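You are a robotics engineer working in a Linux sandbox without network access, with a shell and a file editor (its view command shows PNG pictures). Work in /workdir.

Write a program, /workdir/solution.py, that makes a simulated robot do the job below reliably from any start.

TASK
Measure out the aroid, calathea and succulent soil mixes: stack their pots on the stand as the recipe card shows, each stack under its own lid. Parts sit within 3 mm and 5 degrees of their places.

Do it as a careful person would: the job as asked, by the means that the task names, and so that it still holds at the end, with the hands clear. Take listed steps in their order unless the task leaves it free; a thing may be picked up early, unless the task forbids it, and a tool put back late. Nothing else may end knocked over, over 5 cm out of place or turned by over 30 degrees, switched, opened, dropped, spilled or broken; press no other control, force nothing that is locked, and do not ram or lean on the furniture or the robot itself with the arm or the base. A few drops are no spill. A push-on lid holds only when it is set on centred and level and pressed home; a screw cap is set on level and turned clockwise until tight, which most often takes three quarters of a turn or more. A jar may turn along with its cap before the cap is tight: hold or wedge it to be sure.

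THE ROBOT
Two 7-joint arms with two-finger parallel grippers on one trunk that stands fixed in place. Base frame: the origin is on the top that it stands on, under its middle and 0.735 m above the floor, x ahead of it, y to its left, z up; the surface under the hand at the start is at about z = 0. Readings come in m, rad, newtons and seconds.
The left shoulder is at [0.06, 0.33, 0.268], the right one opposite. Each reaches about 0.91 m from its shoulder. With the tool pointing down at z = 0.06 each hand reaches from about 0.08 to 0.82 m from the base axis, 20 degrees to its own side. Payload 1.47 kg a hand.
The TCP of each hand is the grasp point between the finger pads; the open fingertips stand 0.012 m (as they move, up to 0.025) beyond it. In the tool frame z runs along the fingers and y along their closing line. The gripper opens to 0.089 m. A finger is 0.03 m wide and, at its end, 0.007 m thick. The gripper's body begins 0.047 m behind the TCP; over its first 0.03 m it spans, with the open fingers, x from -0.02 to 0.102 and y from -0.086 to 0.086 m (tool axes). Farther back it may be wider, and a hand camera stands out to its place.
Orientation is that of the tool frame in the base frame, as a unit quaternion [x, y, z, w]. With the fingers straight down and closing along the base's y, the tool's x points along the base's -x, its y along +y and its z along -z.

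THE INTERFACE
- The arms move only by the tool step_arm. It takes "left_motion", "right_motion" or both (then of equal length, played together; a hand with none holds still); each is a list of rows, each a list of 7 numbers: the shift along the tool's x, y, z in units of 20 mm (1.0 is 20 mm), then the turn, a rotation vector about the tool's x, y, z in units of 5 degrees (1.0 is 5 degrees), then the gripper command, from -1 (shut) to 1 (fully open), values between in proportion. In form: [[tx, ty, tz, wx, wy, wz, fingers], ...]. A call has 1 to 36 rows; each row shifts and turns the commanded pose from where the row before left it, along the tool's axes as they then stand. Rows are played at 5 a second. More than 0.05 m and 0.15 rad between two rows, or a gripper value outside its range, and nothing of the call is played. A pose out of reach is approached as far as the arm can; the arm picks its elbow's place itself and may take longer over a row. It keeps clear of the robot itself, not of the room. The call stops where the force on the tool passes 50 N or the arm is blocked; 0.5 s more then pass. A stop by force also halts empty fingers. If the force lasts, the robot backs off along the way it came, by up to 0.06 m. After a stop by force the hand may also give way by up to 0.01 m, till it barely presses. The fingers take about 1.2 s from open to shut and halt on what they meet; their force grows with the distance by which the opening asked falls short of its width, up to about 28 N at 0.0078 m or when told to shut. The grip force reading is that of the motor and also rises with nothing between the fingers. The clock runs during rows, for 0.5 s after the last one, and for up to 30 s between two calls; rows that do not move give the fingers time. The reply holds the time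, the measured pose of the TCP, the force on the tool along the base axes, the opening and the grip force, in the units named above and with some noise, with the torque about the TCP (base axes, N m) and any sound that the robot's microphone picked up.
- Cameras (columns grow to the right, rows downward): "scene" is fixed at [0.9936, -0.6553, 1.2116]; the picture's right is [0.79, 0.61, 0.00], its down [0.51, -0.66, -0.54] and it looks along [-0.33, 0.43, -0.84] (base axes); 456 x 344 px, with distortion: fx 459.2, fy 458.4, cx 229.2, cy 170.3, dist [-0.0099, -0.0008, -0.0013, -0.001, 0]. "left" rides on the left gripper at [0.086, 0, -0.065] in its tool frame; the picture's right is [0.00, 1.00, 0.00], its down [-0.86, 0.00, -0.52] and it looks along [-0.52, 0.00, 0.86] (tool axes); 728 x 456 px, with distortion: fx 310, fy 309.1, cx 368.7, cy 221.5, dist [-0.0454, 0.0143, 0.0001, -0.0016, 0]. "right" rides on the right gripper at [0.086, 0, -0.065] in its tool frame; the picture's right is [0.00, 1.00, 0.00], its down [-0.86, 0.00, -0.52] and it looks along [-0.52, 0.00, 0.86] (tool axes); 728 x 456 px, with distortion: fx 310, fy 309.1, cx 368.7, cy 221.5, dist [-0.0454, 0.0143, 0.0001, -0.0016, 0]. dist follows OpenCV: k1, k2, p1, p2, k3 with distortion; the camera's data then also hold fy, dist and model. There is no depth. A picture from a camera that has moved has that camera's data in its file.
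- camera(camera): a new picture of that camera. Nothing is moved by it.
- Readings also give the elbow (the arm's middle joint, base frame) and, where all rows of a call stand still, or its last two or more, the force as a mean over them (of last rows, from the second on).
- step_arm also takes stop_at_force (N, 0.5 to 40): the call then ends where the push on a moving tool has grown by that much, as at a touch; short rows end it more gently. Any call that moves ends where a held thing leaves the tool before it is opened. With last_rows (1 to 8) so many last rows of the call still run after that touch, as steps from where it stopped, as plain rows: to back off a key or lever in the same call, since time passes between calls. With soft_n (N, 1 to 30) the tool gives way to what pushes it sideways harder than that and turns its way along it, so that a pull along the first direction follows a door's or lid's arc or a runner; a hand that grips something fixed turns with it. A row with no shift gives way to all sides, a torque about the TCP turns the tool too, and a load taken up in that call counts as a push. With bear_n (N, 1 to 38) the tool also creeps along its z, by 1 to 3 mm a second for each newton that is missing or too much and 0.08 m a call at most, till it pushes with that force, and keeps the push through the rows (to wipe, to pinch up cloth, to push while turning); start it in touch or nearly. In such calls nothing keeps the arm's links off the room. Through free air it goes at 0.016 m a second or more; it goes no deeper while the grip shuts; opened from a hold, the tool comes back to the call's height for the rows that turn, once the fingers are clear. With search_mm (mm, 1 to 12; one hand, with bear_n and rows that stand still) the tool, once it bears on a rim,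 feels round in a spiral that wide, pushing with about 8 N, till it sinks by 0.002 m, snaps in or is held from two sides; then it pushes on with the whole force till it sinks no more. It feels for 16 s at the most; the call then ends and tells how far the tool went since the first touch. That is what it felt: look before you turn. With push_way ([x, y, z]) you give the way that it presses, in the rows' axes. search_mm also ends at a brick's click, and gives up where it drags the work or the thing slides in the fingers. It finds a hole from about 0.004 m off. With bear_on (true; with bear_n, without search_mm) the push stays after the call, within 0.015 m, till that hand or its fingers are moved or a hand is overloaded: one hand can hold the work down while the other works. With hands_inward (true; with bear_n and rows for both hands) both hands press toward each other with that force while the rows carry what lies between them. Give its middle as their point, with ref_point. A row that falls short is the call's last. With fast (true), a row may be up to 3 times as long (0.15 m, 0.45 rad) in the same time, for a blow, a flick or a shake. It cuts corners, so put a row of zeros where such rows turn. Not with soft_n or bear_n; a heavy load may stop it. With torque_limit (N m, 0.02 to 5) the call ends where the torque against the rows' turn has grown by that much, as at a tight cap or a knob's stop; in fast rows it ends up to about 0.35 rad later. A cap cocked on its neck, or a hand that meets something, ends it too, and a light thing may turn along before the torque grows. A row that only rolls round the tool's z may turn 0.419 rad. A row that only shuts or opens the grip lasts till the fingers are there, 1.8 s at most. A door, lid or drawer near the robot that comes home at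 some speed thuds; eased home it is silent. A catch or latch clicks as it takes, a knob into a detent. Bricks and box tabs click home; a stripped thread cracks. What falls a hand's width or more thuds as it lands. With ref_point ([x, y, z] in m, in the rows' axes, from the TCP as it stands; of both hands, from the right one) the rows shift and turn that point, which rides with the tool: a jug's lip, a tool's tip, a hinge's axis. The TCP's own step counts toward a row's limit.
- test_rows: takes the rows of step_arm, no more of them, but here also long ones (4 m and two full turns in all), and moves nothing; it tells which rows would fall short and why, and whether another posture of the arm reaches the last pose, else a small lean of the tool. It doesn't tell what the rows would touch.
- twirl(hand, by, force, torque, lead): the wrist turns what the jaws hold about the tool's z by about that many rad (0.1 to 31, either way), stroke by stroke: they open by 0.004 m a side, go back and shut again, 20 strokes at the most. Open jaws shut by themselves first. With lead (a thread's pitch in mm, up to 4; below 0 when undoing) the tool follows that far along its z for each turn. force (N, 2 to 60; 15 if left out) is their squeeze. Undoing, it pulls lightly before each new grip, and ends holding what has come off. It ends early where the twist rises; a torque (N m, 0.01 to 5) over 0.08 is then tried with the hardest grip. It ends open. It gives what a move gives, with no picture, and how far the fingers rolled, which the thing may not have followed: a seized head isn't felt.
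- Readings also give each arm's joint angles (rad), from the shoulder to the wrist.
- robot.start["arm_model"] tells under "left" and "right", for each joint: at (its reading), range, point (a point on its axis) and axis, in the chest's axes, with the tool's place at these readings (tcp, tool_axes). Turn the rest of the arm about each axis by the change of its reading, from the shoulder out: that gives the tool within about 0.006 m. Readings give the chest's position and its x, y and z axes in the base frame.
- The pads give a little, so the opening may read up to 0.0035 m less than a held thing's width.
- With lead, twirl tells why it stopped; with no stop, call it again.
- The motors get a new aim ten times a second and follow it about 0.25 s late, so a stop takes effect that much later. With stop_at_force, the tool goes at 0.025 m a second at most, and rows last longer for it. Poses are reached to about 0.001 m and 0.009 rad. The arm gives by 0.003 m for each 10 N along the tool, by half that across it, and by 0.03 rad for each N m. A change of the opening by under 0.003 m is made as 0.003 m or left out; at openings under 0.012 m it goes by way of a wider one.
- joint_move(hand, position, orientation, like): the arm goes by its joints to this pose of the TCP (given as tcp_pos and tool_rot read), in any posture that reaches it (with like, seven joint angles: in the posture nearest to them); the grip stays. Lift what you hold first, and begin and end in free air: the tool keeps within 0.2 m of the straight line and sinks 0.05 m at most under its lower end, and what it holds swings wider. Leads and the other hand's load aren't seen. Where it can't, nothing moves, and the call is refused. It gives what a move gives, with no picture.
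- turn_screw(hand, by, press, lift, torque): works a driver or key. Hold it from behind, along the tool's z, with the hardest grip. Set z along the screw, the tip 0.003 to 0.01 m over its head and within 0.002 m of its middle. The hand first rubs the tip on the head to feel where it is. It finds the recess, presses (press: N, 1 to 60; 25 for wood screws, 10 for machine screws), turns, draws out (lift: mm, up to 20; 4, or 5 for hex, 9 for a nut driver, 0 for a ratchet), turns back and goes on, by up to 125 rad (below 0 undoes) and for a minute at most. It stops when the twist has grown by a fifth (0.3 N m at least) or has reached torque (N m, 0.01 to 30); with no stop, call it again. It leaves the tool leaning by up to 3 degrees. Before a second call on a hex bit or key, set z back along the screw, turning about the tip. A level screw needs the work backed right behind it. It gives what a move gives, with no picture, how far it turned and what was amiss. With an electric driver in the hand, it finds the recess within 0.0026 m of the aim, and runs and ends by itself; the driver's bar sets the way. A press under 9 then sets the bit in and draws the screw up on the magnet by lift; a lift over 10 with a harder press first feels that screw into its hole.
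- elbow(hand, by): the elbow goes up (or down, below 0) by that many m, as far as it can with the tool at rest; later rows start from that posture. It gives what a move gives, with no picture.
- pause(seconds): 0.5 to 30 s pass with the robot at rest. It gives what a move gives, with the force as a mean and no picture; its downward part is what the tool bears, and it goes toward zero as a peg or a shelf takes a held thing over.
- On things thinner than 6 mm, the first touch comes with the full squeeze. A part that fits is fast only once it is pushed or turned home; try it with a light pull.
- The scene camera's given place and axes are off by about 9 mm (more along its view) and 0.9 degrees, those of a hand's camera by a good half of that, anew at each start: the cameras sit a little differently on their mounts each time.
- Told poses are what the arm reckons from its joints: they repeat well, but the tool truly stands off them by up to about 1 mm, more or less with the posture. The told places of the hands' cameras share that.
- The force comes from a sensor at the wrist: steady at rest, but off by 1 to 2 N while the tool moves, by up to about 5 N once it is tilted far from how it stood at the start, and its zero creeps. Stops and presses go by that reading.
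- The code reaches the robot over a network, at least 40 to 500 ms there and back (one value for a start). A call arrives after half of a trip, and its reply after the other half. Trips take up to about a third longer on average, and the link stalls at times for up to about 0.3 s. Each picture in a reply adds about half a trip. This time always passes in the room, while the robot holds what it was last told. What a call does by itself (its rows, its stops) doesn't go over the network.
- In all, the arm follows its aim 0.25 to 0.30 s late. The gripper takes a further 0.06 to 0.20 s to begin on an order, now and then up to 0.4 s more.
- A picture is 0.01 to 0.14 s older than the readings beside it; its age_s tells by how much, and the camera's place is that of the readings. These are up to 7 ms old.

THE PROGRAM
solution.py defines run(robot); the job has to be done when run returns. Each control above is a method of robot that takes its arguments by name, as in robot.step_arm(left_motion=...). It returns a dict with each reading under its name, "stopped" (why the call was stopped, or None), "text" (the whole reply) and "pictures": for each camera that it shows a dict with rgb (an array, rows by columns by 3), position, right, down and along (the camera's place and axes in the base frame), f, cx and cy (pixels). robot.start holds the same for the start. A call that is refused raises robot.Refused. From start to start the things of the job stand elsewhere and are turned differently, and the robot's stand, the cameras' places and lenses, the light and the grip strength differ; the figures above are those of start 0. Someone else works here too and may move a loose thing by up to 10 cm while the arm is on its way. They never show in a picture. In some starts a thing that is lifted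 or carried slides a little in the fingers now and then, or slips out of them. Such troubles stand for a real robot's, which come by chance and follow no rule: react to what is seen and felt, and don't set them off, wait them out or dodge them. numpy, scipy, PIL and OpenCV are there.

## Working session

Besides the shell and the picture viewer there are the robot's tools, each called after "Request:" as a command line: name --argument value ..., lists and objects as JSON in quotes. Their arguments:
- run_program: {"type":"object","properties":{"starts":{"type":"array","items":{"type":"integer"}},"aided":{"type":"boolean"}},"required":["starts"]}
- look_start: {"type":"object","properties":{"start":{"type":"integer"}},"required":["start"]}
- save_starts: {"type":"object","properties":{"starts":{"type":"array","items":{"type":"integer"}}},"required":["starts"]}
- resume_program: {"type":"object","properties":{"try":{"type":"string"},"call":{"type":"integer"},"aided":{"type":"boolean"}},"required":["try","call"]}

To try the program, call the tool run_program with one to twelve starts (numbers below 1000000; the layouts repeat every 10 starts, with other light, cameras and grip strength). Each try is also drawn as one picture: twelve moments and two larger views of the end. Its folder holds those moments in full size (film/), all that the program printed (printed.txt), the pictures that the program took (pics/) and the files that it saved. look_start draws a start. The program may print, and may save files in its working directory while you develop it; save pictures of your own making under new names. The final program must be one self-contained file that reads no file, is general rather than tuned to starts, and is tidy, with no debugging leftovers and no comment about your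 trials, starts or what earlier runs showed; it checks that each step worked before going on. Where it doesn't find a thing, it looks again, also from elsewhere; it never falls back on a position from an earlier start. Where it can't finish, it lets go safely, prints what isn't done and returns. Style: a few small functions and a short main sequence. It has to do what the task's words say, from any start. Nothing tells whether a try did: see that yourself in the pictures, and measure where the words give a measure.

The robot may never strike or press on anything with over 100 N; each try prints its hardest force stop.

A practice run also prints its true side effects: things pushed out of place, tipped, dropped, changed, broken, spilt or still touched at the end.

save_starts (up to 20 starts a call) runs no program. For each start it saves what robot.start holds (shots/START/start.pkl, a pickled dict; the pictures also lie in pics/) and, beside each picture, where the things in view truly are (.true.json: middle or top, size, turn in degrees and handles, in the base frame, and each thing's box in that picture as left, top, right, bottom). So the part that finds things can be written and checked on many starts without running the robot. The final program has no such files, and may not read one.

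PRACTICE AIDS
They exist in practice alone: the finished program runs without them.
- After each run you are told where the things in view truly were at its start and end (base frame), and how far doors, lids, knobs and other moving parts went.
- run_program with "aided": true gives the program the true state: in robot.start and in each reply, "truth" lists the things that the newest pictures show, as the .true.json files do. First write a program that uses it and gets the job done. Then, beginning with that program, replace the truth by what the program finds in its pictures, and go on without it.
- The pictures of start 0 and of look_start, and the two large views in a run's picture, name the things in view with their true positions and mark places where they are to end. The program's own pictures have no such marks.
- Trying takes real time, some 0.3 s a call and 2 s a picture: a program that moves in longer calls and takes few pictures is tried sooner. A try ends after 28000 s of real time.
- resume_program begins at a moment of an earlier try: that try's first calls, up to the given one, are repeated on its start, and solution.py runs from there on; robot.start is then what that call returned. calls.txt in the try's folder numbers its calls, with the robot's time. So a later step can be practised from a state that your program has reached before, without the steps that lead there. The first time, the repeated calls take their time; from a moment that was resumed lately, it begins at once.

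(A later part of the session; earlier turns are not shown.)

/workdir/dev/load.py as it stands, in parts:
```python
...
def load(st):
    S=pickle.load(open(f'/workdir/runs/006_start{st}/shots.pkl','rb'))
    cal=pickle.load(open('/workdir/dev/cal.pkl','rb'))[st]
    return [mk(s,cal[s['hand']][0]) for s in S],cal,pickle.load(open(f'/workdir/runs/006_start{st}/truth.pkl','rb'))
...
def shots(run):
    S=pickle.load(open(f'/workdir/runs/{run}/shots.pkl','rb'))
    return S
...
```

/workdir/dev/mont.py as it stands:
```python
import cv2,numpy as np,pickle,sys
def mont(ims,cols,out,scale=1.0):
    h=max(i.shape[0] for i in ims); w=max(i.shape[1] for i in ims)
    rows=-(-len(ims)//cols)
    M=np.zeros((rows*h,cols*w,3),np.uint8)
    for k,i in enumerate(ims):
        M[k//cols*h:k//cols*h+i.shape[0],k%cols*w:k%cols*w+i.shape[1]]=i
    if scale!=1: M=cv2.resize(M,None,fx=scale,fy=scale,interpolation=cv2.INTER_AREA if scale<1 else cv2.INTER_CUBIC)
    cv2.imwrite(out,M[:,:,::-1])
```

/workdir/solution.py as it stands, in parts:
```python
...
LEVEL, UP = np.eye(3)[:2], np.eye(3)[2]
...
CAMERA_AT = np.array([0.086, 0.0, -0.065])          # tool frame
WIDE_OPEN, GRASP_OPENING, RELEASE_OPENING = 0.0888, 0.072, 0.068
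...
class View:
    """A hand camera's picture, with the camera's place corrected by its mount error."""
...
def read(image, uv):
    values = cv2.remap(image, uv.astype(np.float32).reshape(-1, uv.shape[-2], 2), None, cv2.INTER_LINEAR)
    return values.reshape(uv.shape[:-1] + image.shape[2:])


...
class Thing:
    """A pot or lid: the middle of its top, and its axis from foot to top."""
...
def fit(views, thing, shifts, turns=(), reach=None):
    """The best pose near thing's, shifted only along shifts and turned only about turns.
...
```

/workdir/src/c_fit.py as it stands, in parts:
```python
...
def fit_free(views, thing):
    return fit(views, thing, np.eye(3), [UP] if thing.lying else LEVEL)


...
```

Request:
run_program --starts '[200,201,202,203,204,205,206,207,208,209,217,219]'

```text
start 200: the program ran to its end; ended at 986 s after 513 calls; force stops 0; side effects: none; picture: runs/023_start200/film.png
truly, at the start (base frame, m): coco coir pot middle [0.566, -0.177, 0.027], turned -103.0 degrees; orchid bark pot middle [0.529, 0.101, 0.027], turned -161.0 degrees; perlite pot middle [0.556, 0.446, 0.027], turned -2.0 degrees; orchid bark pot middle [0.561, -0.421, 0.027], turned 147.0 degrees; charcoal pot middle [0.624, 0.124, 0.027], turned -23.0 degrees; aroid lid middle [0.438, 0.31, 0.019], turned -87.0 degrees; coco coir pot middle [0.474, -0.215, 0.027], turned -104.0 degrees; coco coir pot middle [0.392, 0.424, 0.027], turned -96.0 degrees; orchid bark pot middle [0.343, -0.315, 0.027], turned -92.0 degrees; coco coir pot middle [0.474, 0.196, 0.027], turned 177.0 degrees; perlite pot middle [0.636, 0.042, 0.027], turned -20.0 degrees; calathea lid middle [0.566, 0.201, 0.019], turned 178.0 degrees; grit pot middle [0.358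, 0.212, 0.027], turned -92.0 degrees; coco coir pot middle [0.32, 0.289, 0.025], turned 104.0 degrees; grit pot middle [0.538, -0.039, 0.027], turned 153.0 degrees; perlite pot middle [0.388, -0.19, 0.027], turned -59.0 degrees
truly, at the end (base frame, m): coco coir pot middle [0.401, -0.078, 0.051], turned -103.0 degrees; orchid bark pot middle [0.401, -0.078, 0.081], turned -160.0 degrees; perlite pot middle [0.401, 0.014, 0.171], turned -3.0 degrees; orchid bark pot middle [0.401, 0.015, 0.111], turned 147.0 degrees; charcoal pot middle [0.401, -0.078, 0.171], turned -23.0 degrees; aroid lid middle [0.401, -0.078, 0.193], turned -86.0 degrees; coco coir pot middle [0.402, 0.015, 0.051], turned -133.0 degrees; coco coir pot middle [0.402, 0.015, 0.081], turned -97.0 degrees; orchid bark pot middle [0.401, -0.078, 0.141], turned -93.0 degrees; coco coir pot middle [0.401, 0.107, 0.081], turned 132.0 degrees; perlite pot middle [0.402, -0.078, 0.111], turned 25.0 degrees; calathea lid middle [0.4, 0.014, 0.193], turned 178.0 degrees; grit pot middle [0.4, 0.107, 0.111], turned 178.0 degrees; coco coir pot middle [0.401, 0.015, 0.141], turned 105.0 degrees; grit pot middle [0.401, 0.107, 0.051], turned 153.0 degrees; perlite pot middle [0.401, 0.107, 0.141], turned 16.0 degrees
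The three stacks stand under their lids.

start 201: the program ran to its end; ended at 972 s after 545 calls; force stops 0; side effects: none; picture: runs/023_start201/film.png
truly, at the start (base frame, m): coco coir pot middle [0.527, -0.18, 0.027], turned -11.0 degrees; orchid bark pot middle [0.377, 0.321, 0.027], turned 36.0 degrees; perlite pot middle [0.508, 0.438, 0.027], turned -36.0 degrees; orchid bark pot middle [0.623, -0.275, 0.027], turned 24.0 degrees; charcoal pot middle [0.527, 0.086, 0.027], turned -12.0 degrees; aroid lid middle [0.36, 0.414, 0.019], turned -129.0 degrees; coco coir pot middle [0.537, -0.282, 0.027], turned 9.0 degrees; coco coir pot middle [0.62, 0.213, 0.027], turned 167.0 degrees; orchid bark pot middle [0.596, -0.384, 0.027], turned 91.0 degrees; coco coir pot middle [0.495, 0.319, 0.027], turned 90.0 degrees; perlite pot middle [0.56, -0.107, 0.027], turned 89.0 degrees; calathea lid middle [0.634, -0.052, 0.019], turned -18.0 degrees; grit pot middle [0.633, 0.395, 0.027], turned 35.0 degrees; coco coir pot middle [0.633, 0.086, 0.027], turned -2.0 degrees; grit pot middle [0.382, -0.238, 0.027], turned -14.0 degrees; perlite pot middle [0.384, -0.381, 0.027], turned -139.0 degrees
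truly, at the end (base frame, m): coco coir pot middle [0.401, 0.107, 0.081], turned -42.0 degrees; orchid bark pot middle [0.402, -0.077, 0.081], turned 8.0 degrees; perlite pot middle [0.401, 0.107, 0.141], turned -37.0 degrees; orchid bark pot middle [0.401, 0.015, 0.111], turned 24.0 degrees; charcoal pot middle [0.401, -0.077, 0.171], turned -12.0 degrees; aroid lid middle [0.401, -0.077, 0.193], turned -129.0 degrees; coco coir pot middle [0.401, 0.015, 0.141], turned 10.0 degrees; coco coir pot middle [0.401, -0.077, 0.051], turned 168.0 degrees; orchid bark pot middle [0.402, -0.077, 0.141], turned 91.0 degrees; coco coir pot middle [0.401, 0.015, 0.081], turned 90.0 degrees; perlite pot middle [0.402, -0.077, 0.111], turned 89.0 degrees; calathea lid middle [0.401, 0.015, 0.193], turned -18.0 degrees; grit pot middle [0.402, 0.107, 0.051], turned 35.0 degrees; coco coir pot middle [0.401, 0.015, 0.051], turned -7.0 degrees; grit pot middle [0.401, 0.107, 0.111], turned -11.0 degrees; perlite pot middle [0.401, 0.015, 0.171], turned -139.0 degrees
Setback: stopped in row 15 (left hand): the held thing left the tool; the commanded pose is now the measured one.
The three stacks stand under their lids.

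start 202: the program ran to its end; ended at 1076 s after 633 calls; force stops 0; side effects: none; picture: runs/023_start202/film.png
truly, at the start (base frame, m): coco coir pot middle [0.527, -0.181, 0.027], turned 136.0 degrees; orchid bark pot middle [0.466, 0.247, 0.027], turned -91.0 degrees; perlite pot middle [0.437, 0.356, 0.027], turned -129.0 degrees; orchid bark pot middle [0.482, -0.264, 0.027], turned -64.0 degrees; charcoal pot middle [0.635, 0.023, 0.027], turned 142.0 degrees; aroid lid middle [0.594, 0.409, 0.019], turned -2.0 degrees; coco coir pot middle [0.352, -0.367, 0.027], turned -20.0 degrees; coco coir pot middle [0.335, 0.354, 0.027], turned -79.0 degrees; orchid bark pot middle [0.388, -0.28, 0.027], turned -146.0 degrees; coco coir pot middle [0.482, 0.464, 0.025], turned 37.0 degrees; perlite pot middle [0.478, -0.361, 0.027], turned -9.0 degrees; calathea lid middle [0.534, 0.039, 0.019], turned 104.0 degrees; grit pot middle [0.542, 0.328, 0.027], turned 123.0 degrees; coco coir pot middle [0.539, 0.128, 0.027], turned 76.0 degrees; grit pot middle [0.514, -0.077, 0.027], turned -55.0 degrees; perlite pot middle [0.388, -0.19, 0.027], turned -59.0 degrees
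truly, at the end (base frame, m): coco coir pot middle [0.401, 0.015, 0.051], turned 122.0 degrees; orchid bark pot middle [0.402, -0.078, 0.141], turned -91.0 degrees; perlite pot middle [0.402, 0.107, 0.141], turned -121.0 degrees; orchid bark pot middle [0.401, -0.077, 0.081], turned -104.0 degrees; charcoal pot middle [0.402, -0.078, 0.171], turned 142.0 degrees; aroid lid middle [0.402, -0.078, 0.193], turned -2.0 degrees; coco coir pot middle [0.401, 0.015, 0.081], turned -35.0 degrees; coco coir pot middle [0.401, 0.015, 0.141], turned -76.0 degrees; orchid bark pot middle [0.401, 0.015, 0.111], turned 169.0 degrees; coco coir pot middle [0.402, 0.107, 0.081], turned -50.0 degrees; perlite pot middle [0.402, 0.015, 0.171], turned -8.0 degrees; calathea lid middle [0.402, 0.015, 0.193], turned 104.0 degrees; grit pot middle [0.402, 0.107, 0.051], turned 123.0 degrees; coco coir pot middle [0.401, -0.077, 0.051], turned 120.0 degrees; grit pot middle [0.402, 0.106, 0.111], turned -55.0 degrees; perlite pot middle [0.401, -0.077, 0.111], turned 15.0 degrees
Setback: stopped in row 11 (left hand): the held thing left the tool; the commanded pose is now the measured one.
Setback: stopped in row 9 (left hand): the held thing left the tool; the commanded pose is now the measured one.
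The three stacks stand under their lids.

start 203: the program ran to its end; ended at 938 s after 533 calls; force stops 0; side effects: none; picture: runs/023_start203/film.png
truly, at the start (base frame, m): coco coir pot middle [0.635, -0.254, 0.027], turned 180.0 degrees; orchid bark pot middle [0.49, 0.261, 0.027], turned -30.0 degrees; perlite pot middle [0.633, 0.311, 0.027], turned 13.0 degrees; orchid bark pot middle [0.539, -0.274, 0.027], turned -95.0 degrees; charcoal pot middle [0.629, 0.08, 0.027], turned 104.0 degrees; aroid lid middle [0.503, 0.42, 0.019], turned 17.0 degrees; coco coir pot middle [0.342, -0.368, 0.027], turned 7.0 degrees; coco coir pot middle [0.357, 0.322, 0.027], turned 90.0 degrees; orchid bark pot middle [0.374, -0.203, 0.027], turned -12.0 degrees; coco coir pot middle [0.389, 0.22, 0.027], turned -109.0 degrees; perlite pot middle [0.477, -0.174, 0.027], turned -128.0 degrees; calathea lid middle [0.527, 0.115, 0.019], turned 65.0 degrees; grit pot middle [0.616, 0.401, 0.027], turned 22.0 degrees; coco coir pot middle [0.59, 0.229, 0.027], turned -170.0 degrees; grit pot middle [0.598, -0.386, 0.027], turned -163.0 degrees; perlite pot middle [0.57, -0.109, 0.027], turned 87.0 degrees
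truly, at the end (base frame, m): coco coir pot middle [0.401, -0.077, 0.051], turned 180.0 degrees; orchid bark pot middle [0.401, -0.077, 0.081], turned -30.0 degrees; perlite pot middle [0.401, 0.015, 0.171], turned 13.0 degrees; orchid bark pot middle [0.401, 0.016, 0.111], turned -95.0 degrees; charcoal pot middle [0.402, -0.077, 0.171], turned 103.0 degrees; aroid lid middle [0.401, -0.078, 0.193], turned 16.0 degrees; coco coir pot middle [0.401, 0.015, 0.141], turned 7.0 degrees; coco coir pot middle [0.401, 0.015, 0.081], turned 90.0 degrees; orchid bark pot middle [0.402, -0.077, 0.141], turned 48.0 degrees; coco coir pot middle [0.402, 0.107, 0.081], turned 160.0 degrees; perlite pot middle [0.402, 0.107, 0.141], turned -83.0 degrees; calathea lid middle [0.401, 0.014, 0.193], turned 65.0 degrees; grit pot middle [0.401, 0.107, 0.051], turned 51.0 degrees; coco coir pot middle [0.401, 0.015, 0.051], turned 176.0 degrees; grit pot middle [0.402, 0.107, 0.111], turned -163.0 degrees; perlite pot middle [0.401, -0.077, 0.111], turned 87.0 degrees
The three stacks stand under their lids.

start 204: the program ran to its end; ended at 914 s after 538 calls; force stops 0; side effects: none; picture: runs/023_start204/film.png
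truly, at the start (base frame, m): coco coir pot middle [0.625, 0.037, 0.027], turned 111.0 degrees; orchid bark pot middle [0.484, 0.27, 0.027], turned 127.0 degrees; perlite pot middle [0.493, 0.395, 0.027], turned -56.0 degrees; orchid bark pot middle [0.616, -0.216, 0.027], turned 16.0 degrees; charcoal pot middle [0.627, 0.259, 0.027], turned -122.0 degrees; aroid lid middle [0.618, 0.354, 0.019], turned 150.0 degrees; coco coir pot middle [0.55, -0.361, 0.027], turned -10.0 degrees; coco coir pot middle [0.313, 0.341, 0.023], turned 31.0 degrees; orchid bark pot middle [0.315, -0.235, 0.024], turned 139.0 degrees; coco coir pot middle [0.369, 0.468, 0.027], turned 25.0 degrees; perlite pot middle [0.476, -0.18, 0.027], turned 156.0 degrees; calathea lid middle [0.505, 0.03, 0.019], turned -95.0 degrees; grit pot middle [0.585, 0.435, 0.027], turned 11.0 degrees; coco coir pot middle [0.388, 0.256, 0.027], turned -52.0 degrees; grit pot middle [0.636, -0.051, 0.027], turned 33.0 degrees; perlite pot middle [0.5, -0.268, 0.027], turned 159.0 degrees
truly, at the end (base frame, m): coco coir pot middle [0.402, -0.027, 0.051], turned 156.0 degrees; orchid bark pot middle [0.402, 0.065, 0.111], turned 97.0 degrees; perlite pot middle [0.401, 0.157, 0.141], turned -56.0 degrees; orchid bark pot middle [0.401, -0.027, 0.081], turned 16.0 degrees; charcoal pot middle [0.401, -0.027, 0.171], turned -122.0 degrees; aroid lid middle [0.402, -0.027, 0.193], turned 151.0 degrees; coco coir pot middle [0.402, 0.157, 0.081], turned -10.0 degrees; coco coir pot middle [0.401, 0.065, 0.051], turned 29.0 degrees; orchid bark pot middle [0.401, -0.027, 0.141], turned 141.0 degrees; coco coir pot middle [0.402, 0.065, 0.081], turned 25.0 degrees; perlite pot middle [0.401, -0.026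, 0.111], turned -174.0 degrees; calathea lid middle [0.401, 0.065, 0.193], turned -95.0 degrees; grit pot middle [0.401, 0.157, 0.111], turned 42.0 degrees; coco coir pot middle [0.401, 0.065, 0.141], turned -143.0 degrees; grit pot middle [0.401, 0.157, 0.051], turned 32.0 degrees; perlite pot middle [0.402, 0.065, 0.171], turned 159.0 degrees
The three stacks stand under their lids.

start 205: the program ran to its end; ended at 1132 s after 635 calls; force stops 0; side effects: none; picture: runs/023_start205/film.png
truly, at the start (base frame, m): coco coir pot middle [0.435, -0.291, 0.027], turned -151.0 degrees; orchid bark pot middle [0.611, 0.083, 0.027], turned -167.0 degrees; perlite pot middle [0.555, 0.305, 0.027], turned 80.0 degrees; orchid bark pot middle [0.617, -0.248, 0.027], turned -12.0 degrees; charcoal pot middle [0.513, 0.092, 0.027], turned -141.0 degrees; aroid lid middle [0.45, 0.442, 0.019], turned -137.0 degrees; coco coir pot middle [0.339, -0.368, 0.027], turned 88.0 degrees; coco coir pot middle [0.338, 0.307, 0.027], turned 140.0 degrees; orchid bark pot middle [0.569, -0.368, 0.027], turned -129.0 degrees; coco coir pot middle [0.389, 0.22, 0.027], turned -109.0 degrees; perlite pot middle [0.483, -0.19, 0.027], turned -72.0 degrees; calathea lid middle [0.555, -0.004, 0.019], turned -168.0 degrees; grit pot middle [0.593, 0.392, 0.027], turned -78.0 degrees; coco coir pot middle [0.449, 0.341, 0.027], turned -50.0 degrees; grit pot middle [0.576, -0.129, 0.027], turned -64.0 degrees; perlite pot middle [0.318, -0.281, 0.024], turned -30.0 degrees
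truly, at the end (base frame, m): coco coir pot middle [0.402, -0.077, 0.051], turned -152.0 degrees; orchid bark pot middle [0.402, -0.077, 0.081], turned -170.0 degrees; perlite pot middle [0.402, 0.107, 0.141], turned 81.0 degrees; orchid bark pot middle [0.401, 0.015, 0.111], turned -11.0 degrees; charcoal pot middle [0.401, -0.078, 0.171], turned -141.0 degrees; aroid lid middle [0.401, -0.078, 0.193], turned -136.0 degrees; coco coir pot middle [0.401, 0.015, 0.141], turned 135.0 degrees; coco coir pot middle [0.401, 0.015, 0.081], turned 140.0 degrees; orchid bark pot middle [0.401, -0.077, 0.141], turned -128.0 degrees; coco coir pot middle [0.401, 0.107, 0.081], turned 176.0 degrees; perlite pot middle [0.402, -0.077, 0.111], turned -42.0 degrees; calathea lid middle [0.402, 0.015, 0.193], turned -168.0 degrees; grit pot middle [0.401, 0.107, 0.051], turned -96.0 degrees; coco coir pot middle [0.402, 0.015, 0.051], turned -106.0 degrees; grit pot middle [0.402, 0.107, 0.111], turned -64.0 degrees; perlite pot middle [0.401, 0.015, 0.171], turned -27.0 degrees
Setback: stopped in row 8 (left hand): the held thing left the tool; the commanded pose is now the measured one.
Setback: the coir was no longer in its place.
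The three stacks stand under their lids.

start 206: the program ran to its end; ended at 928 s after 556 calls; force stops 0; side effects: none; picture: runs/023_start206/film.png
truly, at the start (base frame, m): coco coir pot middle [0.342, -0.197, 0.027], turned 82.0 degrees; orchid bark pot middle [0.358, 0.31, 0.027], turned -106.0 degrees; perlite pot middle [0.588, 0.532, 0.027], turned 65.0 degrees; orchid bark pot middle [0.439, -0.279, 0.027], turned 9.0 degrees; charcoal pot middle [0.635, 0.197, 0.027], turned -80.0 degrees; aroid lid middle [0.569, 0.4, 0.019], turned -15.0 degrees; coco coir pot middle [0.549, -0.206, 0.027], turned -158.0 degrees; coco coir pot middle [0.551, 0.237, 0.027], turned -15.0 degrees; orchid bark pot middle [0.344, -0.277, 0.027], turned -16.0 degrees; coco coir pot middle [0.381, 0.392, 0.027], turned 178.0 degrees; perlite pot middle [0.63, -0.179, 0.027], turned 68.0 degrees; calathea lid middle [0.531, 0.16, 0.019], turned 6.0 degrees; grit pot middle [0.481, 0.413, 0.027], turned -22.0 degrees; coco coir pot middle [0.629, 0.321, 0.027], turned 17.0 degrees; grit pot middle [0.521, 0.029, 0.027], turned -15.0 degrees; perlite pot middle [0.388, -0.09, 0.027], turned -59.0 degrees
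truly, at the end (base frame, m): coco coir pot middle [0.401, 0.023, 0.051], turned 127.0 degrees; orchid bark pot middle [0.401, 0.023, 0.141], turned 164.0 degrees; perlite pot middle [0.402, 0.207, 0.141], turned 65.0 degrees; orchid bark pot middle [0.401, 0.023, 0.081], turned 9.0 degrees; charcoal pot middle [0.402, 0.023, 0.171], turned -80.0 degrees; aroid lid middle [0.402, 0.024, 0.193], turned -9.0 degrees; coco coir pot middle [0.401, 0.115, 0.051], turned -158.0 degrees; coco coir pot middle [0.401, 0.207, 0.081], turned 60.0 degrees; orchid bark pot middle [0.401, 0.115, 0.111], turned -15.0 degrees; coco coir pot middle [0.401, 0.115, 0.141], turned 133.0 degrees; perlite pot middle [0.401, 0.023, 0.111], turned 68.0 degrees; calathea lid middle [0.402, 0.115, 0.193], turned 6.0 degrees; grit pot middle [0.402, 0.208, 0.051], turned -23.0 degrees; coco coir pot middle [0.401, 0.115, 0.081], turned 18.0 degrees; grit pot middle [0.402, 0.207, 0.111], turned -15.0 degrees; perlite pot middle [0.402, 0.115, 0.171], turned 14.0 degrees
Setback: stopped in row 6 (left hand): the held thing left the tool; the commanded pose is now the measured one.
Setback: the aroid was not on its stack.
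The three stacks stand under their lids.

start 207: the program ran to its end; ended at 912 s after 503 calls; force stops 0; side effects: none; picture: runs/023_start207/film.png
truly, at the start (base frame, m): coco coir pot middle [0.578, -0.29, 0.027], turned 90.0 degrees; orchid bark pot middle [0.355, 0.121, 0.027], turned -36.0 degrees; perlite pot middle [0.484, 0.21, 0.027], turned 164.0 degrees; orchid bark pot middle [0.606, -0.43, 0.027], turned -70.0 degrees; charcoal pot middle [0.624, 0.006, 0.027], turned 82.0 degrees; aroid lid middle [0.531, 0.296, 0.019], turned 177.0 degrees; coco coir pot middle [0.614, -0.17, 0.027], turned 97.0 degrees; coco coir pot middle [0.487, 0.124, 0.027], turned -81.0 degrees; orchid bark pot middle [0.33, -0.4, 0.027], turned 170.0 degrees; coco coir pot middle [0.411, 0.296, 0.027], turned 9.0 degrees; perlite pot middle [0.477, -0.381, 0.027], turned -9.0 degrees; calathea lid middle [0.598, -0.085, 0.019], turned -69.0 degrees; grit pot middle [0.622, 0.269, 0.027], turned 77.0 degrees; coco coir pot middle [0.588, 0.165, 0.027], turned 110.0 degrees; grit pot middle [0.507, -0.195, 0.027], turned -77.0 degrees; perlite pot middle [0.363, -0.282, 0.027], turned 117.0 degrees
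truly, at the end (base frame, m): coco coir pot middle [0.402, -0.177, 0.051], turned 90.0 degrees; orchid bark pot middle [0.403, -0.085, 0.111], turned -111.0 degrees; perlite pot middle [0.401, 0.007, 0.141], turned 164.0 degrees; orchid bark pot middle [0.401, -0.177, 0.081], turned -69.0 degrees; charcoal pot middle [0.402, -0.178, 0.171], turned 82.0 degrees; aroid lid middle [0.401, -0.177, 0.193], turned 177.0 degrees; coco coir pot middle [0.402, -0.085, 0.051], turned 127.0 degrees; coco coir pot middle [0.402, 0.007, 0.081], turned -141.0 degrees; orchid bark pot middle [0.402, -0.177, 0.141], turned 170.0 degrees; coco coir pot middle [0.402, -0.085, 0.141], turned 9.0 degrees; perlite pot middle [0.401, -0.177, 0.111], turned -9.0 degrees; calathea lid middle [0.401, -0.085, 0.193], turned -69.0 degrees; grit pot middle [0.401, 0.007, 0.111], turned 77.0 degrees; coco coir pot middle [0.402, -0.085, 0.081], turned 110.0 degrees; grit pot middle [0.401, 0.007, 0.051], turned -77.0 degrees; perlite pot middle [0.402, -0.085, 0.171], turned -153.0 degrees
The three stacks stand under their lids.

start 208: the program ran to its end; ended at 1379 s after 647 calls; force stops 0; side effects: none; picture: runs/023_start208/film.png
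truly, at the start (base frame, m): coco coir pot middle [0.635, -0.201, 0.027], turned 0.0 degrees; orchid bark pot middle [0.599, 0.022, 0.027], turned 169.0 degrees; perlite pot middle [0.56, 0.317, 0.027], turned -160.0 degrees; orchid bark pot middle [0.579, -0.421, 0.027], turned -163.0 degrees; charcoal pot middle [0.366, 0.387, 0.027], turned -42.0 degrees; aroid lid middle [0.496, 0.403, 0.019], turned -22.0 degrees; coco coir pot middle [0.483, -0.28, 0.027], turned 140.0 degrees; coco coir pot middle [0.33, 0.302, 0.027], turned -98.0 degrees; orchid bark pot middle [0.427, -0.413, 0.027], turned -95.0 degrees; coco coir pot middle [0.389, 0.22, 0.027], turned -109.0 degrees; perlite pot middle [0.512, 0.032, 0.027], turned 109.0 degrees; calathea lid middle [0.374, -0.169, 0.019], turned -85.0 degrees; grit pot middle [0.584, 0.409, 0.027], turned -157.0 degrees; coco coir pot middle [0.574, 0.156, 0.027], turned -34.0 degrees; grit pot middle [0.615, -0.07, 0.027], turned -36.0 degrees; perlite pot middle [0.528, -0.09, 0.027], turned 113.0 degrees
truly, at the end (base frame, m): coco coir pot middle [0.402, 0.015, 0.141], turned 0.0 degrees; orchid bark pot middle [0.401, -0.077, 0.081], turned -161.0 degrees; perlite pot middle [0.401, 0.015, 0.171], turned -160.0 degrees; orchid bark pot middle [0.401, -0.077, 0.141], turned -163.0 degrees; charcoal pot middle [0.401, -0.077, 0.171], turned -31.0 degrees; aroid lid middle [0.401, -0.077, 0.193], turned -22.0 degrees; coco coir pot middle [0.401, -0.077, 0.051], turned 140.0 degrees; coco coir pot middle [0.401, 0.015, 0.081], turned -128.0 degrees; orchid bark pot middle [0.401, 0.015, 0.111], turned -95.0 degrees; coco coir pot middle [0.401, 0.107, 0.081], turned 176.0 degrees; perlite pot middle [0.401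, 0.107, 0.141], turned 109.0 degrees; calathea lid middle [0.402, 0.015, 0.193], turned -9.0 degrees; grit pot middle [0.401, 0.107, 0.051], turned 173.0 degrees; coco coir pot middle [0.401, 0.015, 0.051], turned -4.0 degrees; grit pot middle [0.401, 0.107, 0.111], turned -37.0 degrees; perlite pot middle [0.401, -0.077, 0.111], turned 113.0 degrees
Setback: the coir was no longer in its place.
Setback: stopped in row 6 (right hand): the held thing left the tool; the commanded pose is now the measured one.
Setback: stopped in row 6 (left hand): the held thing left the tool; the commanded pose is now the measured one.
The three stacks stand under their lids.

start 209: the program ran to its end; ended at 1385 s after 628 calls; force stops 0; side effects: none; picture: runs/023_start209/film.png
truly, at the start (base frame, m): coco coir pot middle [0.637, -0.066, 0.027], turned -14.0 degrees; orchid bark pot middle [0.504, 0.264, 0.027], turned -124.0 degrees; perlite pot middle [0.356, 0.407, 0.027], turned 166.0 degrees; orchid bark pot middle [0.601, -0.377, 0.027], turned -39.0 degrees; charcoal pot middle [0.613, 0.108, 0.027], turned 147.0 degrees; aroid lid middle [0.556, 0.465, 0.016], turned -56.0 degrees; coco coir pot middle [0.433, -0.412, 0.027], turned -95.0 degrees; coco coir pot middle [0.457, 0.398, 0.027], turned -178.0 degrees; orchid bark pot middle [0.368, -0.316, 0.027], turned -48.0 degrees; coco coir pot middle [0.364, 0.312, 0.027], turned 156.0 degrees; perlite pot middle [0.503, -0.287, 0.027], turned -62.0 degrees; calathea lid middle [0.55, -0.02, 0.019], turned 135.0 degrees; grit pot middle [0.593, 0.372, 0.027], turned -56.0 degrees; coco coir pot middle [0.597, 0.284, 0.027], turned -130.0 degrees; grit pot middle [0.513, -0.169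, 0.027], turned -89.0 degrees; perlite pot middle [0.422, -0.183, 0.027], turned 36.0 degrees
truly, at the end (base frame, m): coco coir pot middle [0.402, -0.077, 0.051], turned -13.0 degrees; orchid bark pot middle [0.401, 0.015, 0.111], turned -125.0 degrees; perlite pot middle [0.401, 0.107, 0.141], turned 166.0 degrees; orchid bark pot middle [0.402, -0.077, 0.081], turned -38.0 degrees; charcoal pot middle [0.402, -0.078, 0.171], turned 147.0 degrees; aroid lid middle [0.402, -0.077, 0.193], turned -146.0 degrees; coco coir pot middle [0.401, 0.015, 0.141], turned -95.0 degrees; coco coir pot middle [0.401, 0.107, 0.081], turned -178.0 degrees; orchid bark pot middle [0.402, -0.077, 0.141], turned -48.0 degrees; coco coir pot middle [0.401, 0.015, 0.081], turned -168.0 degrees; perlite pot middle [0.402, -0.077, 0.111], turned -62.0 degrees; calathea lid middle [0.401, 0.015, 0.193], turned 135.0 degrees; grit pot middle [0.402, 0.107, 0.051], turned -56.0 degrees; coco coir pot middle [0.401, 0.015, 0.051], turned -100.0 degrees; grit pot middle [0.401, 0.107, 0.111], turned -89.0 degrees; perlite pot middle [0.401, 0.015, 0.171], turned 126.0 degrees
Setback: the coir was no longer in its place.
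Setback: stopped in row 7 (left hand): the held thing left the tool; the commanded pose is now the measured one.
The three stacks stand under their lids.

start 217: the program ran to its end; ended at 999 s after 568 calls; force stops 0; side effects: none; picture: runs/023_start217/film.png
truly, at the start (base frame, m): coco coir pot middle [0.578, -0.29, 0.027], turned 90.0 degrees; orchid bark pot middle [0.355, 0.121, 0.027], turned -36.0 degrees; perlite pot middle [0.484, 0.21, 0.027], turned 164.0 degrees; orchid bark pot middle [0.606, -0.43, 0.027], turned -70.0 degrees; charcoal pot middle [0.624, 0.006, 0.027], turned 82.0 degrees; aroid lid middle [0.531, 0.296, 0.019], turned 177.0 degrees; coco coir pot middle [0.614, -0.17, 0.027], turned 97.0 degrees; coco coir pot middle [0.487, 0.124, 0.027], turned -81.0 degrees; orchid bark pot middle [0.33, -0.4, 0.027], turned 170.0 degrees; coco coir pot middle [0.411, 0.296, 0.027], turned 9.0 degrees; perlite pot middle [0.477, -0.381, 0.027], turned -9.0 degrees; calathea lid middle [0.598, -0.085, 0.019], turned -69.0 degrees; grit pot middle [0.622, 0.269, 0.027], turned 77.0 degrees; coco coir pot middle [0.588, 0.165, 0.027], turned 110.0 degrees; grit pot middle [0.507, -0.195, 0.027], turned -77.0 degrees; perlite pot middle [0.363, -0.282, 0.027], turned 117.0 degrees
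truly, at the end (base frame, m): coco coir pot middle [0.402, -0.177, 0.051], turned 90.0 degrees; orchid bark pot middle [0.402, -0.085, 0.111], turned -111.0 degrees; perlite pot middle [0.401, 0.007, 0.141], turned 170.0 degrees; orchid bark pot middle [0.402, -0.177, 0.081], turned -70.0 degrees; charcoal pot middle [0.401, -0.177, 0.171], turned 82.0 degrees; aroid lid middle [0.401, -0.177, 0.193], turned 176.0 degrees; coco coir pot middle [0.402, -0.085, 0.051], turned 127.0 degrees; coco coir pot middle [0.401, 0.007, 0.081], turned -141.0 degrees; orchid bark pot middle [0.401, -0.177, 0.141], turned 170.0 degrees; coco coir pot middle [0.401, -0.085, 0.141], turned 9.0 degrees; perlite pot middle [0.401, -0.177, 0.111], turned -9.0 degrees; calathea lid middle [0.402, -0.085, 0.193], turned -69.0 degrees; grit pot middle [0.401, 0.007, 0.111], turned 79.0 degrees; coco coir pot middle [0.402, -0.085, 0.081], turned 110.0 degrees; grit pot middle [0.402, 0.007, 0.051], turned -78.0 degrees; perlite pot middle [0.401, -0.085, 0.171], turned -150.0 degrees
Setback: stopped in row 4 (right hand): the held thing left the tool; the commanded pose is now the measured one.
Setback: the perlite was not on its stack.
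The three stacks stand under their lids.

start 219: the program ran to its end; ended at 963 s after 557 calls; force stops 0; side effects: none; picture: runs/023_start219/film.png
truly, at the start (base frame, m): coco coir pot middle [0.637, -0.066, 0.027], turned -14.0 degrees; orchid bark pot middle [0.504, 0.264, 0.027], turned -124.0 degrees; perlite pot middle [0.356, 0.407, 0.027], turned 166.0 degrees; orchid bark pot middle [0.601, -0.377, 0.027], turned -39.0 degrees; charcoal pot middle [0.613, 0.108, 0.027], turned 147.0 degrees; aroid lid middle [0.556, 0.465, 0.016], turned -56.0 degrees; coco coir pot middle [0.433, -0.412, 0.027], turned -95.0 degrees; coco coir pot middle [0.457, 0.398, 0.027], turned -178.0 degrees; orchid bark pot middle [0.368, -0.316, 0.027], turned -48.0 degrees; coco coir pot middle [0.364, 0.312, 0.027], turned 156.0 degrees; perlite pot middle [0.503, -0.287, 0.027], turned -62.0 degrees; calathea lid middle [0.55, -0.02, 0.019], turned 135.0 degrees; grit pot middle [0.593, 0.372, 0.027], turned -56.0 degrees; coco coir pot middle [0.597, 0.284, 0.027], turned -130.0 degrees; grit pot middle [0.513, -0.169, 0.027], turned -89.0 degrees; perlite pot middle [0.422, -0.183, 0.027], turned 36.0 degrees
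truly, at the end (base frame, m): coco coir pot middle [0.402, -0.077, 0.051], turned -13.0 degrees; orchid bark pot middle [0.402, 0.015, 0.111], turned -124.0 degrees; perlite pot middle [0.402, 0.107, 0.141], turned 167.0 degrees; orchid bark pot middle [0.402, -0.077, 0.081], turned -38.0 degrees; charcoal pot middle [0.402, -0.077, 0.171], turned 148.0 degrees; aroid lid middle [0.402, -0.077, 0.193], turned -147.0 degrees; coco coir pot middle [0.401, 0.015, 0.141], turned -96.0 degrees; coco coir pot middle [0.402, 0.107, 0.081], turned -179.0 degrees; orchid bark pot middle [0.401, -0.077, 0.141], turned -48.0 degrees; coco coir pot middle [0.402, 0.015, 0.081], turned -159.0 degrees; perlite pot middle [0.402, -0.077, 0.111], turned -63.0 degrees; calathea lid middle [0.401, 0.014, 0.193], turned 135.0 degrees; grit pot middle [0.402, 0.107, 0.051], turned -102.0 degrees; coco coir pot middle [0.402, 0.015, 0.051], turned 170.0 degrees; grit pot middle [0.401, 0.107, 0.111], turned -89.0 degrees; perlite pot middle [0.401, 0.015, 0.171], turned 126.0 degrees
Setback: the grit was no longer in its place.
The three stacks stand under their lids.
```

```bash
cd /workdir && cat > dev/l8.py <<'E'
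exec(open('/workdir/dev/load.py').read())
import json
s0=shots('022_start104')[0]; C=s0['rot'].T@np.array([s0['right'],s0['down'],s0['along']]).T
def view(f):
    p=json.load(open(f)); p['rgb']=cv2.imread(f[:-4]+'png')[:,:,::-1]; p['position']=np.array(p['position'])
    tool=np.array([p['right'],p['down'],p['along']]).T@C.T
    return View(p,p['position']-tool@CAMERA_AT,tool,WIDE_OPEN,np.zeros(6))
ims=[]
for d in sorted(glob.glob('/workdir/runs/023_start*')):
    dy={4:.05,6:.1,7:-.1}.get(int(d[-1]),0)
    P=sorted(glob.glob(d+'/pics/*_left.json'),key=lambda f:int(os.path.basename(f).split('_')[0]))[-3:]
    E=[]
    for f,y,z in zip(P,(-.077,.015,.107),(.203,.203,.173)):
        want=np.array([.4015,y+dy,z]); t=fit([view(f)],Thing(True,want,UP),np.eye(3),reach=(9,9,10)); E.append((t.top-want)*1000)
    print(d[-3:],'yellow lid off its place, mm:',E[2]-(E[0]+E[1])/2,'score %.2f'%t.score)
    im=cv2.imread(sorted(glob.glob(d+'/film/*.png'))[-1])[:,:,::-1]
    hsv=cv2.cvtColor(im,cv2.COLOR_RGB2HSV); ims.append(cv2.resize(im,(480,int(480*im.shape[0]/im.shape[1])),interpolation=cv2.INTER_AREA))
mont(ims,4,'/workdir/v/a.png')
E
python3 dev/l8.py; md5sum solution.py runs/023_start200/solution.py; grep -c "left the tool" runs/023*/printed.txt | tr '\n' ' '; cat runs/023*/printed.txt | grep -c "left the tool"; cat runs/023*/printed.txt | grep -c "no longer"
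```

```text
200 yellow lid off its place, mm: [1.63 1.3  2.3 ] score 0.59
201 yellow lid off its place, mm: [ 2.2  -0.28  6.13] score 0.60
202 yellow lid off its place, mm: [0.8  1.3  6.05] score 0.65
203 yellow lid off its place, mm: [0.85 1.52 2.85] score 0.69
204 yellow lid off its place, mm: [1.38 0.65 5.78] score 0.68
205 yellow lid off its place, mm: [ 1.08 -0.05  0.65] score 0.65
206 yellow lid off its place, mm: [ 1.48 -0.2   4.  ] score 0.64
207 yellow lid off its place, mm: [0.93 0.1  2.78] score 0.62
208 yellow lid off its place, mm: [2.1  0.23 5.33] score 0.61
209 yellow lid off its place, mm: [0.45 0.35 0.55] score 0.60
217 yellow lid off its place, mm: [1.45 0.5  2.25] score 0.65
219 yellow lid off its place, mm: [0.42 1.05 0.37] score 0.68
970e57227d92b0561c956395cbd1cd2b  solution.py
970e57227d92b0561c956395cbd1cd2b  runs/023_start200/solution.py
runs/023_start200/printed.txt:0 runs/023_start201/printed.txt:1 runs/023_start202/printed.txt:2 runs/023_start203/printed.txt:0 runs/023_start204/printed.txt:0 runs/023_start205/printed.txt:1 runs/023_start206/printed.txt:1 runs/023_start207/printed.txt:0 runs/023_start208/printed.txt:2 runs/023_start209/printed.txt:1 runs/023_start217/printed.txt:1 runs/023_start219/printed.txt:0 9
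4
```

View /workdir/v/a.png

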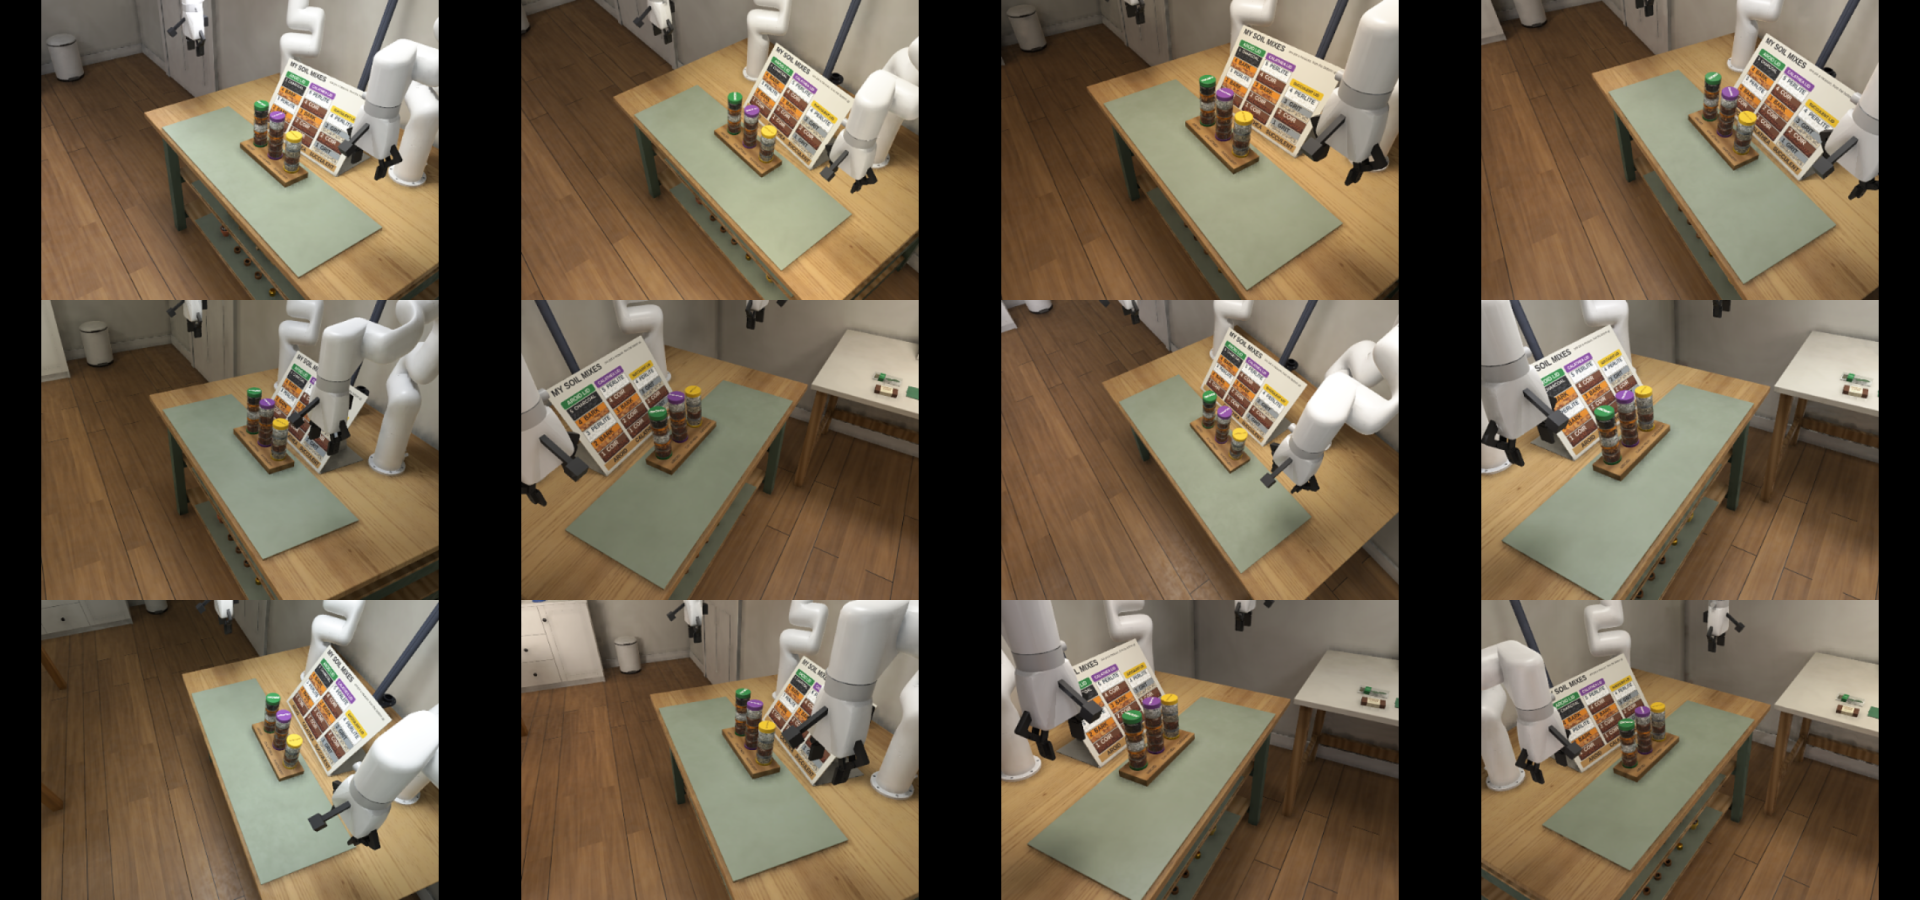

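```bash
cd /workdir && cat > dev/l9.py <<'E'
exec(open('/workdir/dev/l8.py').read().split('ims=[]')[0])
for d in sorted(glob.glob('/workdir/runs/023_start*')):
    dy={4:.05,6:.1,7:-.1}.get(int(d[-1]),0)
    P=sorted(glob.glob(d+'/pics/*_left.json'),key=lambda f:int(os.path.basename(f).split('_')[0]))[-3:]
    V=[view(f) for f in P]; one=[];E=[];tl=[]
    for v,y,z in zip(V,(-.077,.015,.107),(.203,.203,.173)):
        want=np.array([.4015,y+dy,z]); one.append((fit([v],Thing(True,want,UP),np.eye(3),reach=(9,9,10)).top-want)[2]*1000)
        t=fit(V,Thing(True,want,UP),np.eye(3),reach=(9,9,10)); E.append((t.top-want)*1000); tl.append(fit_free(V,t).tilt)
    print(d[-3:],'one-view z',np.round(one,1),'| 3-view z',np.round(np.array(E)[:,2],1),'| yellow off',np.round(E[2]-(E[0]+E[1])/2,1),'tilts',np.round(tl,1))
E
python3 dev/l9.py
```

```text
200 one-view z [2.2 5.9 6.4] | 3-view z [5.2 5.3 4. ] | yellow off [ 1.5  1.1 -1.3] tilts [3.1 1.5 2.4]
201 one-view z [-11.  -11.7  -5.2] | 3-view z [-8.1 -5.8 -4.9] | yellow off [1.5 0.  2.1] tilts [2.8 0.9 2.4]
202 one-view z [ -6.7 -10.6  -2.5] | 3-view z [-3.5 -3.6 -5.1] | yellow off [-1.5  1.4 -1.6] tilts [0.8 1.3 1.6]
203 one-view z [-8.  -3.9 -3.1] | 3-view z [-4.7 -4.7 -4.3] | yellow off [0.4 0.9 0.3] tilts [1.  0.3 0.7]
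204 one-view z [-2.5 -5.   2.1] | 3-view z [0.  0.8 1.1] | yellow off [-0.1  0.2  0.7] tilts [1.  0.5 1.8]
205 one-view z [-0.3  0.1  0.5] | 3-view z [-1.2 -0.5  0.1] | yellow off [ 0.2 -0.   1. ] tilts [1.2 1.2 0.3]
206 one-view z [1.4 1.6 5.5] | 3-view z [3.9 4.8 6. ] | yellow off [ 1.  -0.4  1.7] tilts [0.6 0.6 1.6]
207 one-view z [-4.9 -0.4  0.2] | 3-view z [-1.1 -1.3 -1.8] | yellow off [ 0.4 -0.4 -0.6] tilts [0.9 0.6 0.8]
208 one-view z [-3.2 -4.4  1.6] | 3-view z [ 1.8  0.7 -1.2] | yellow off [-0.1  0.1 -2.4] tilts [1.8 1.4 1. ]
209 one-view z [-9.7 -8.8 -8.7] | 3-view z [-11.   -9.8  -9.2] | yellow off [1.2 0.2 1.3] tilts [1.3 1.  1.7]
217 one-view z [-6.5 -2.1 -2. ] | 3-view z [-3.1 -2.8 -2.8] | yellow off [0.7 0.2 0.1] tilts [0.9 0.9 1.1]
219 one-view z [-2.8 -2.4 -2.3] | 3-view z [-3.4 -3.3 -3. ] | yellow off [1.  1.1 0.3] tilts [1.2 0.5 1.5]
```

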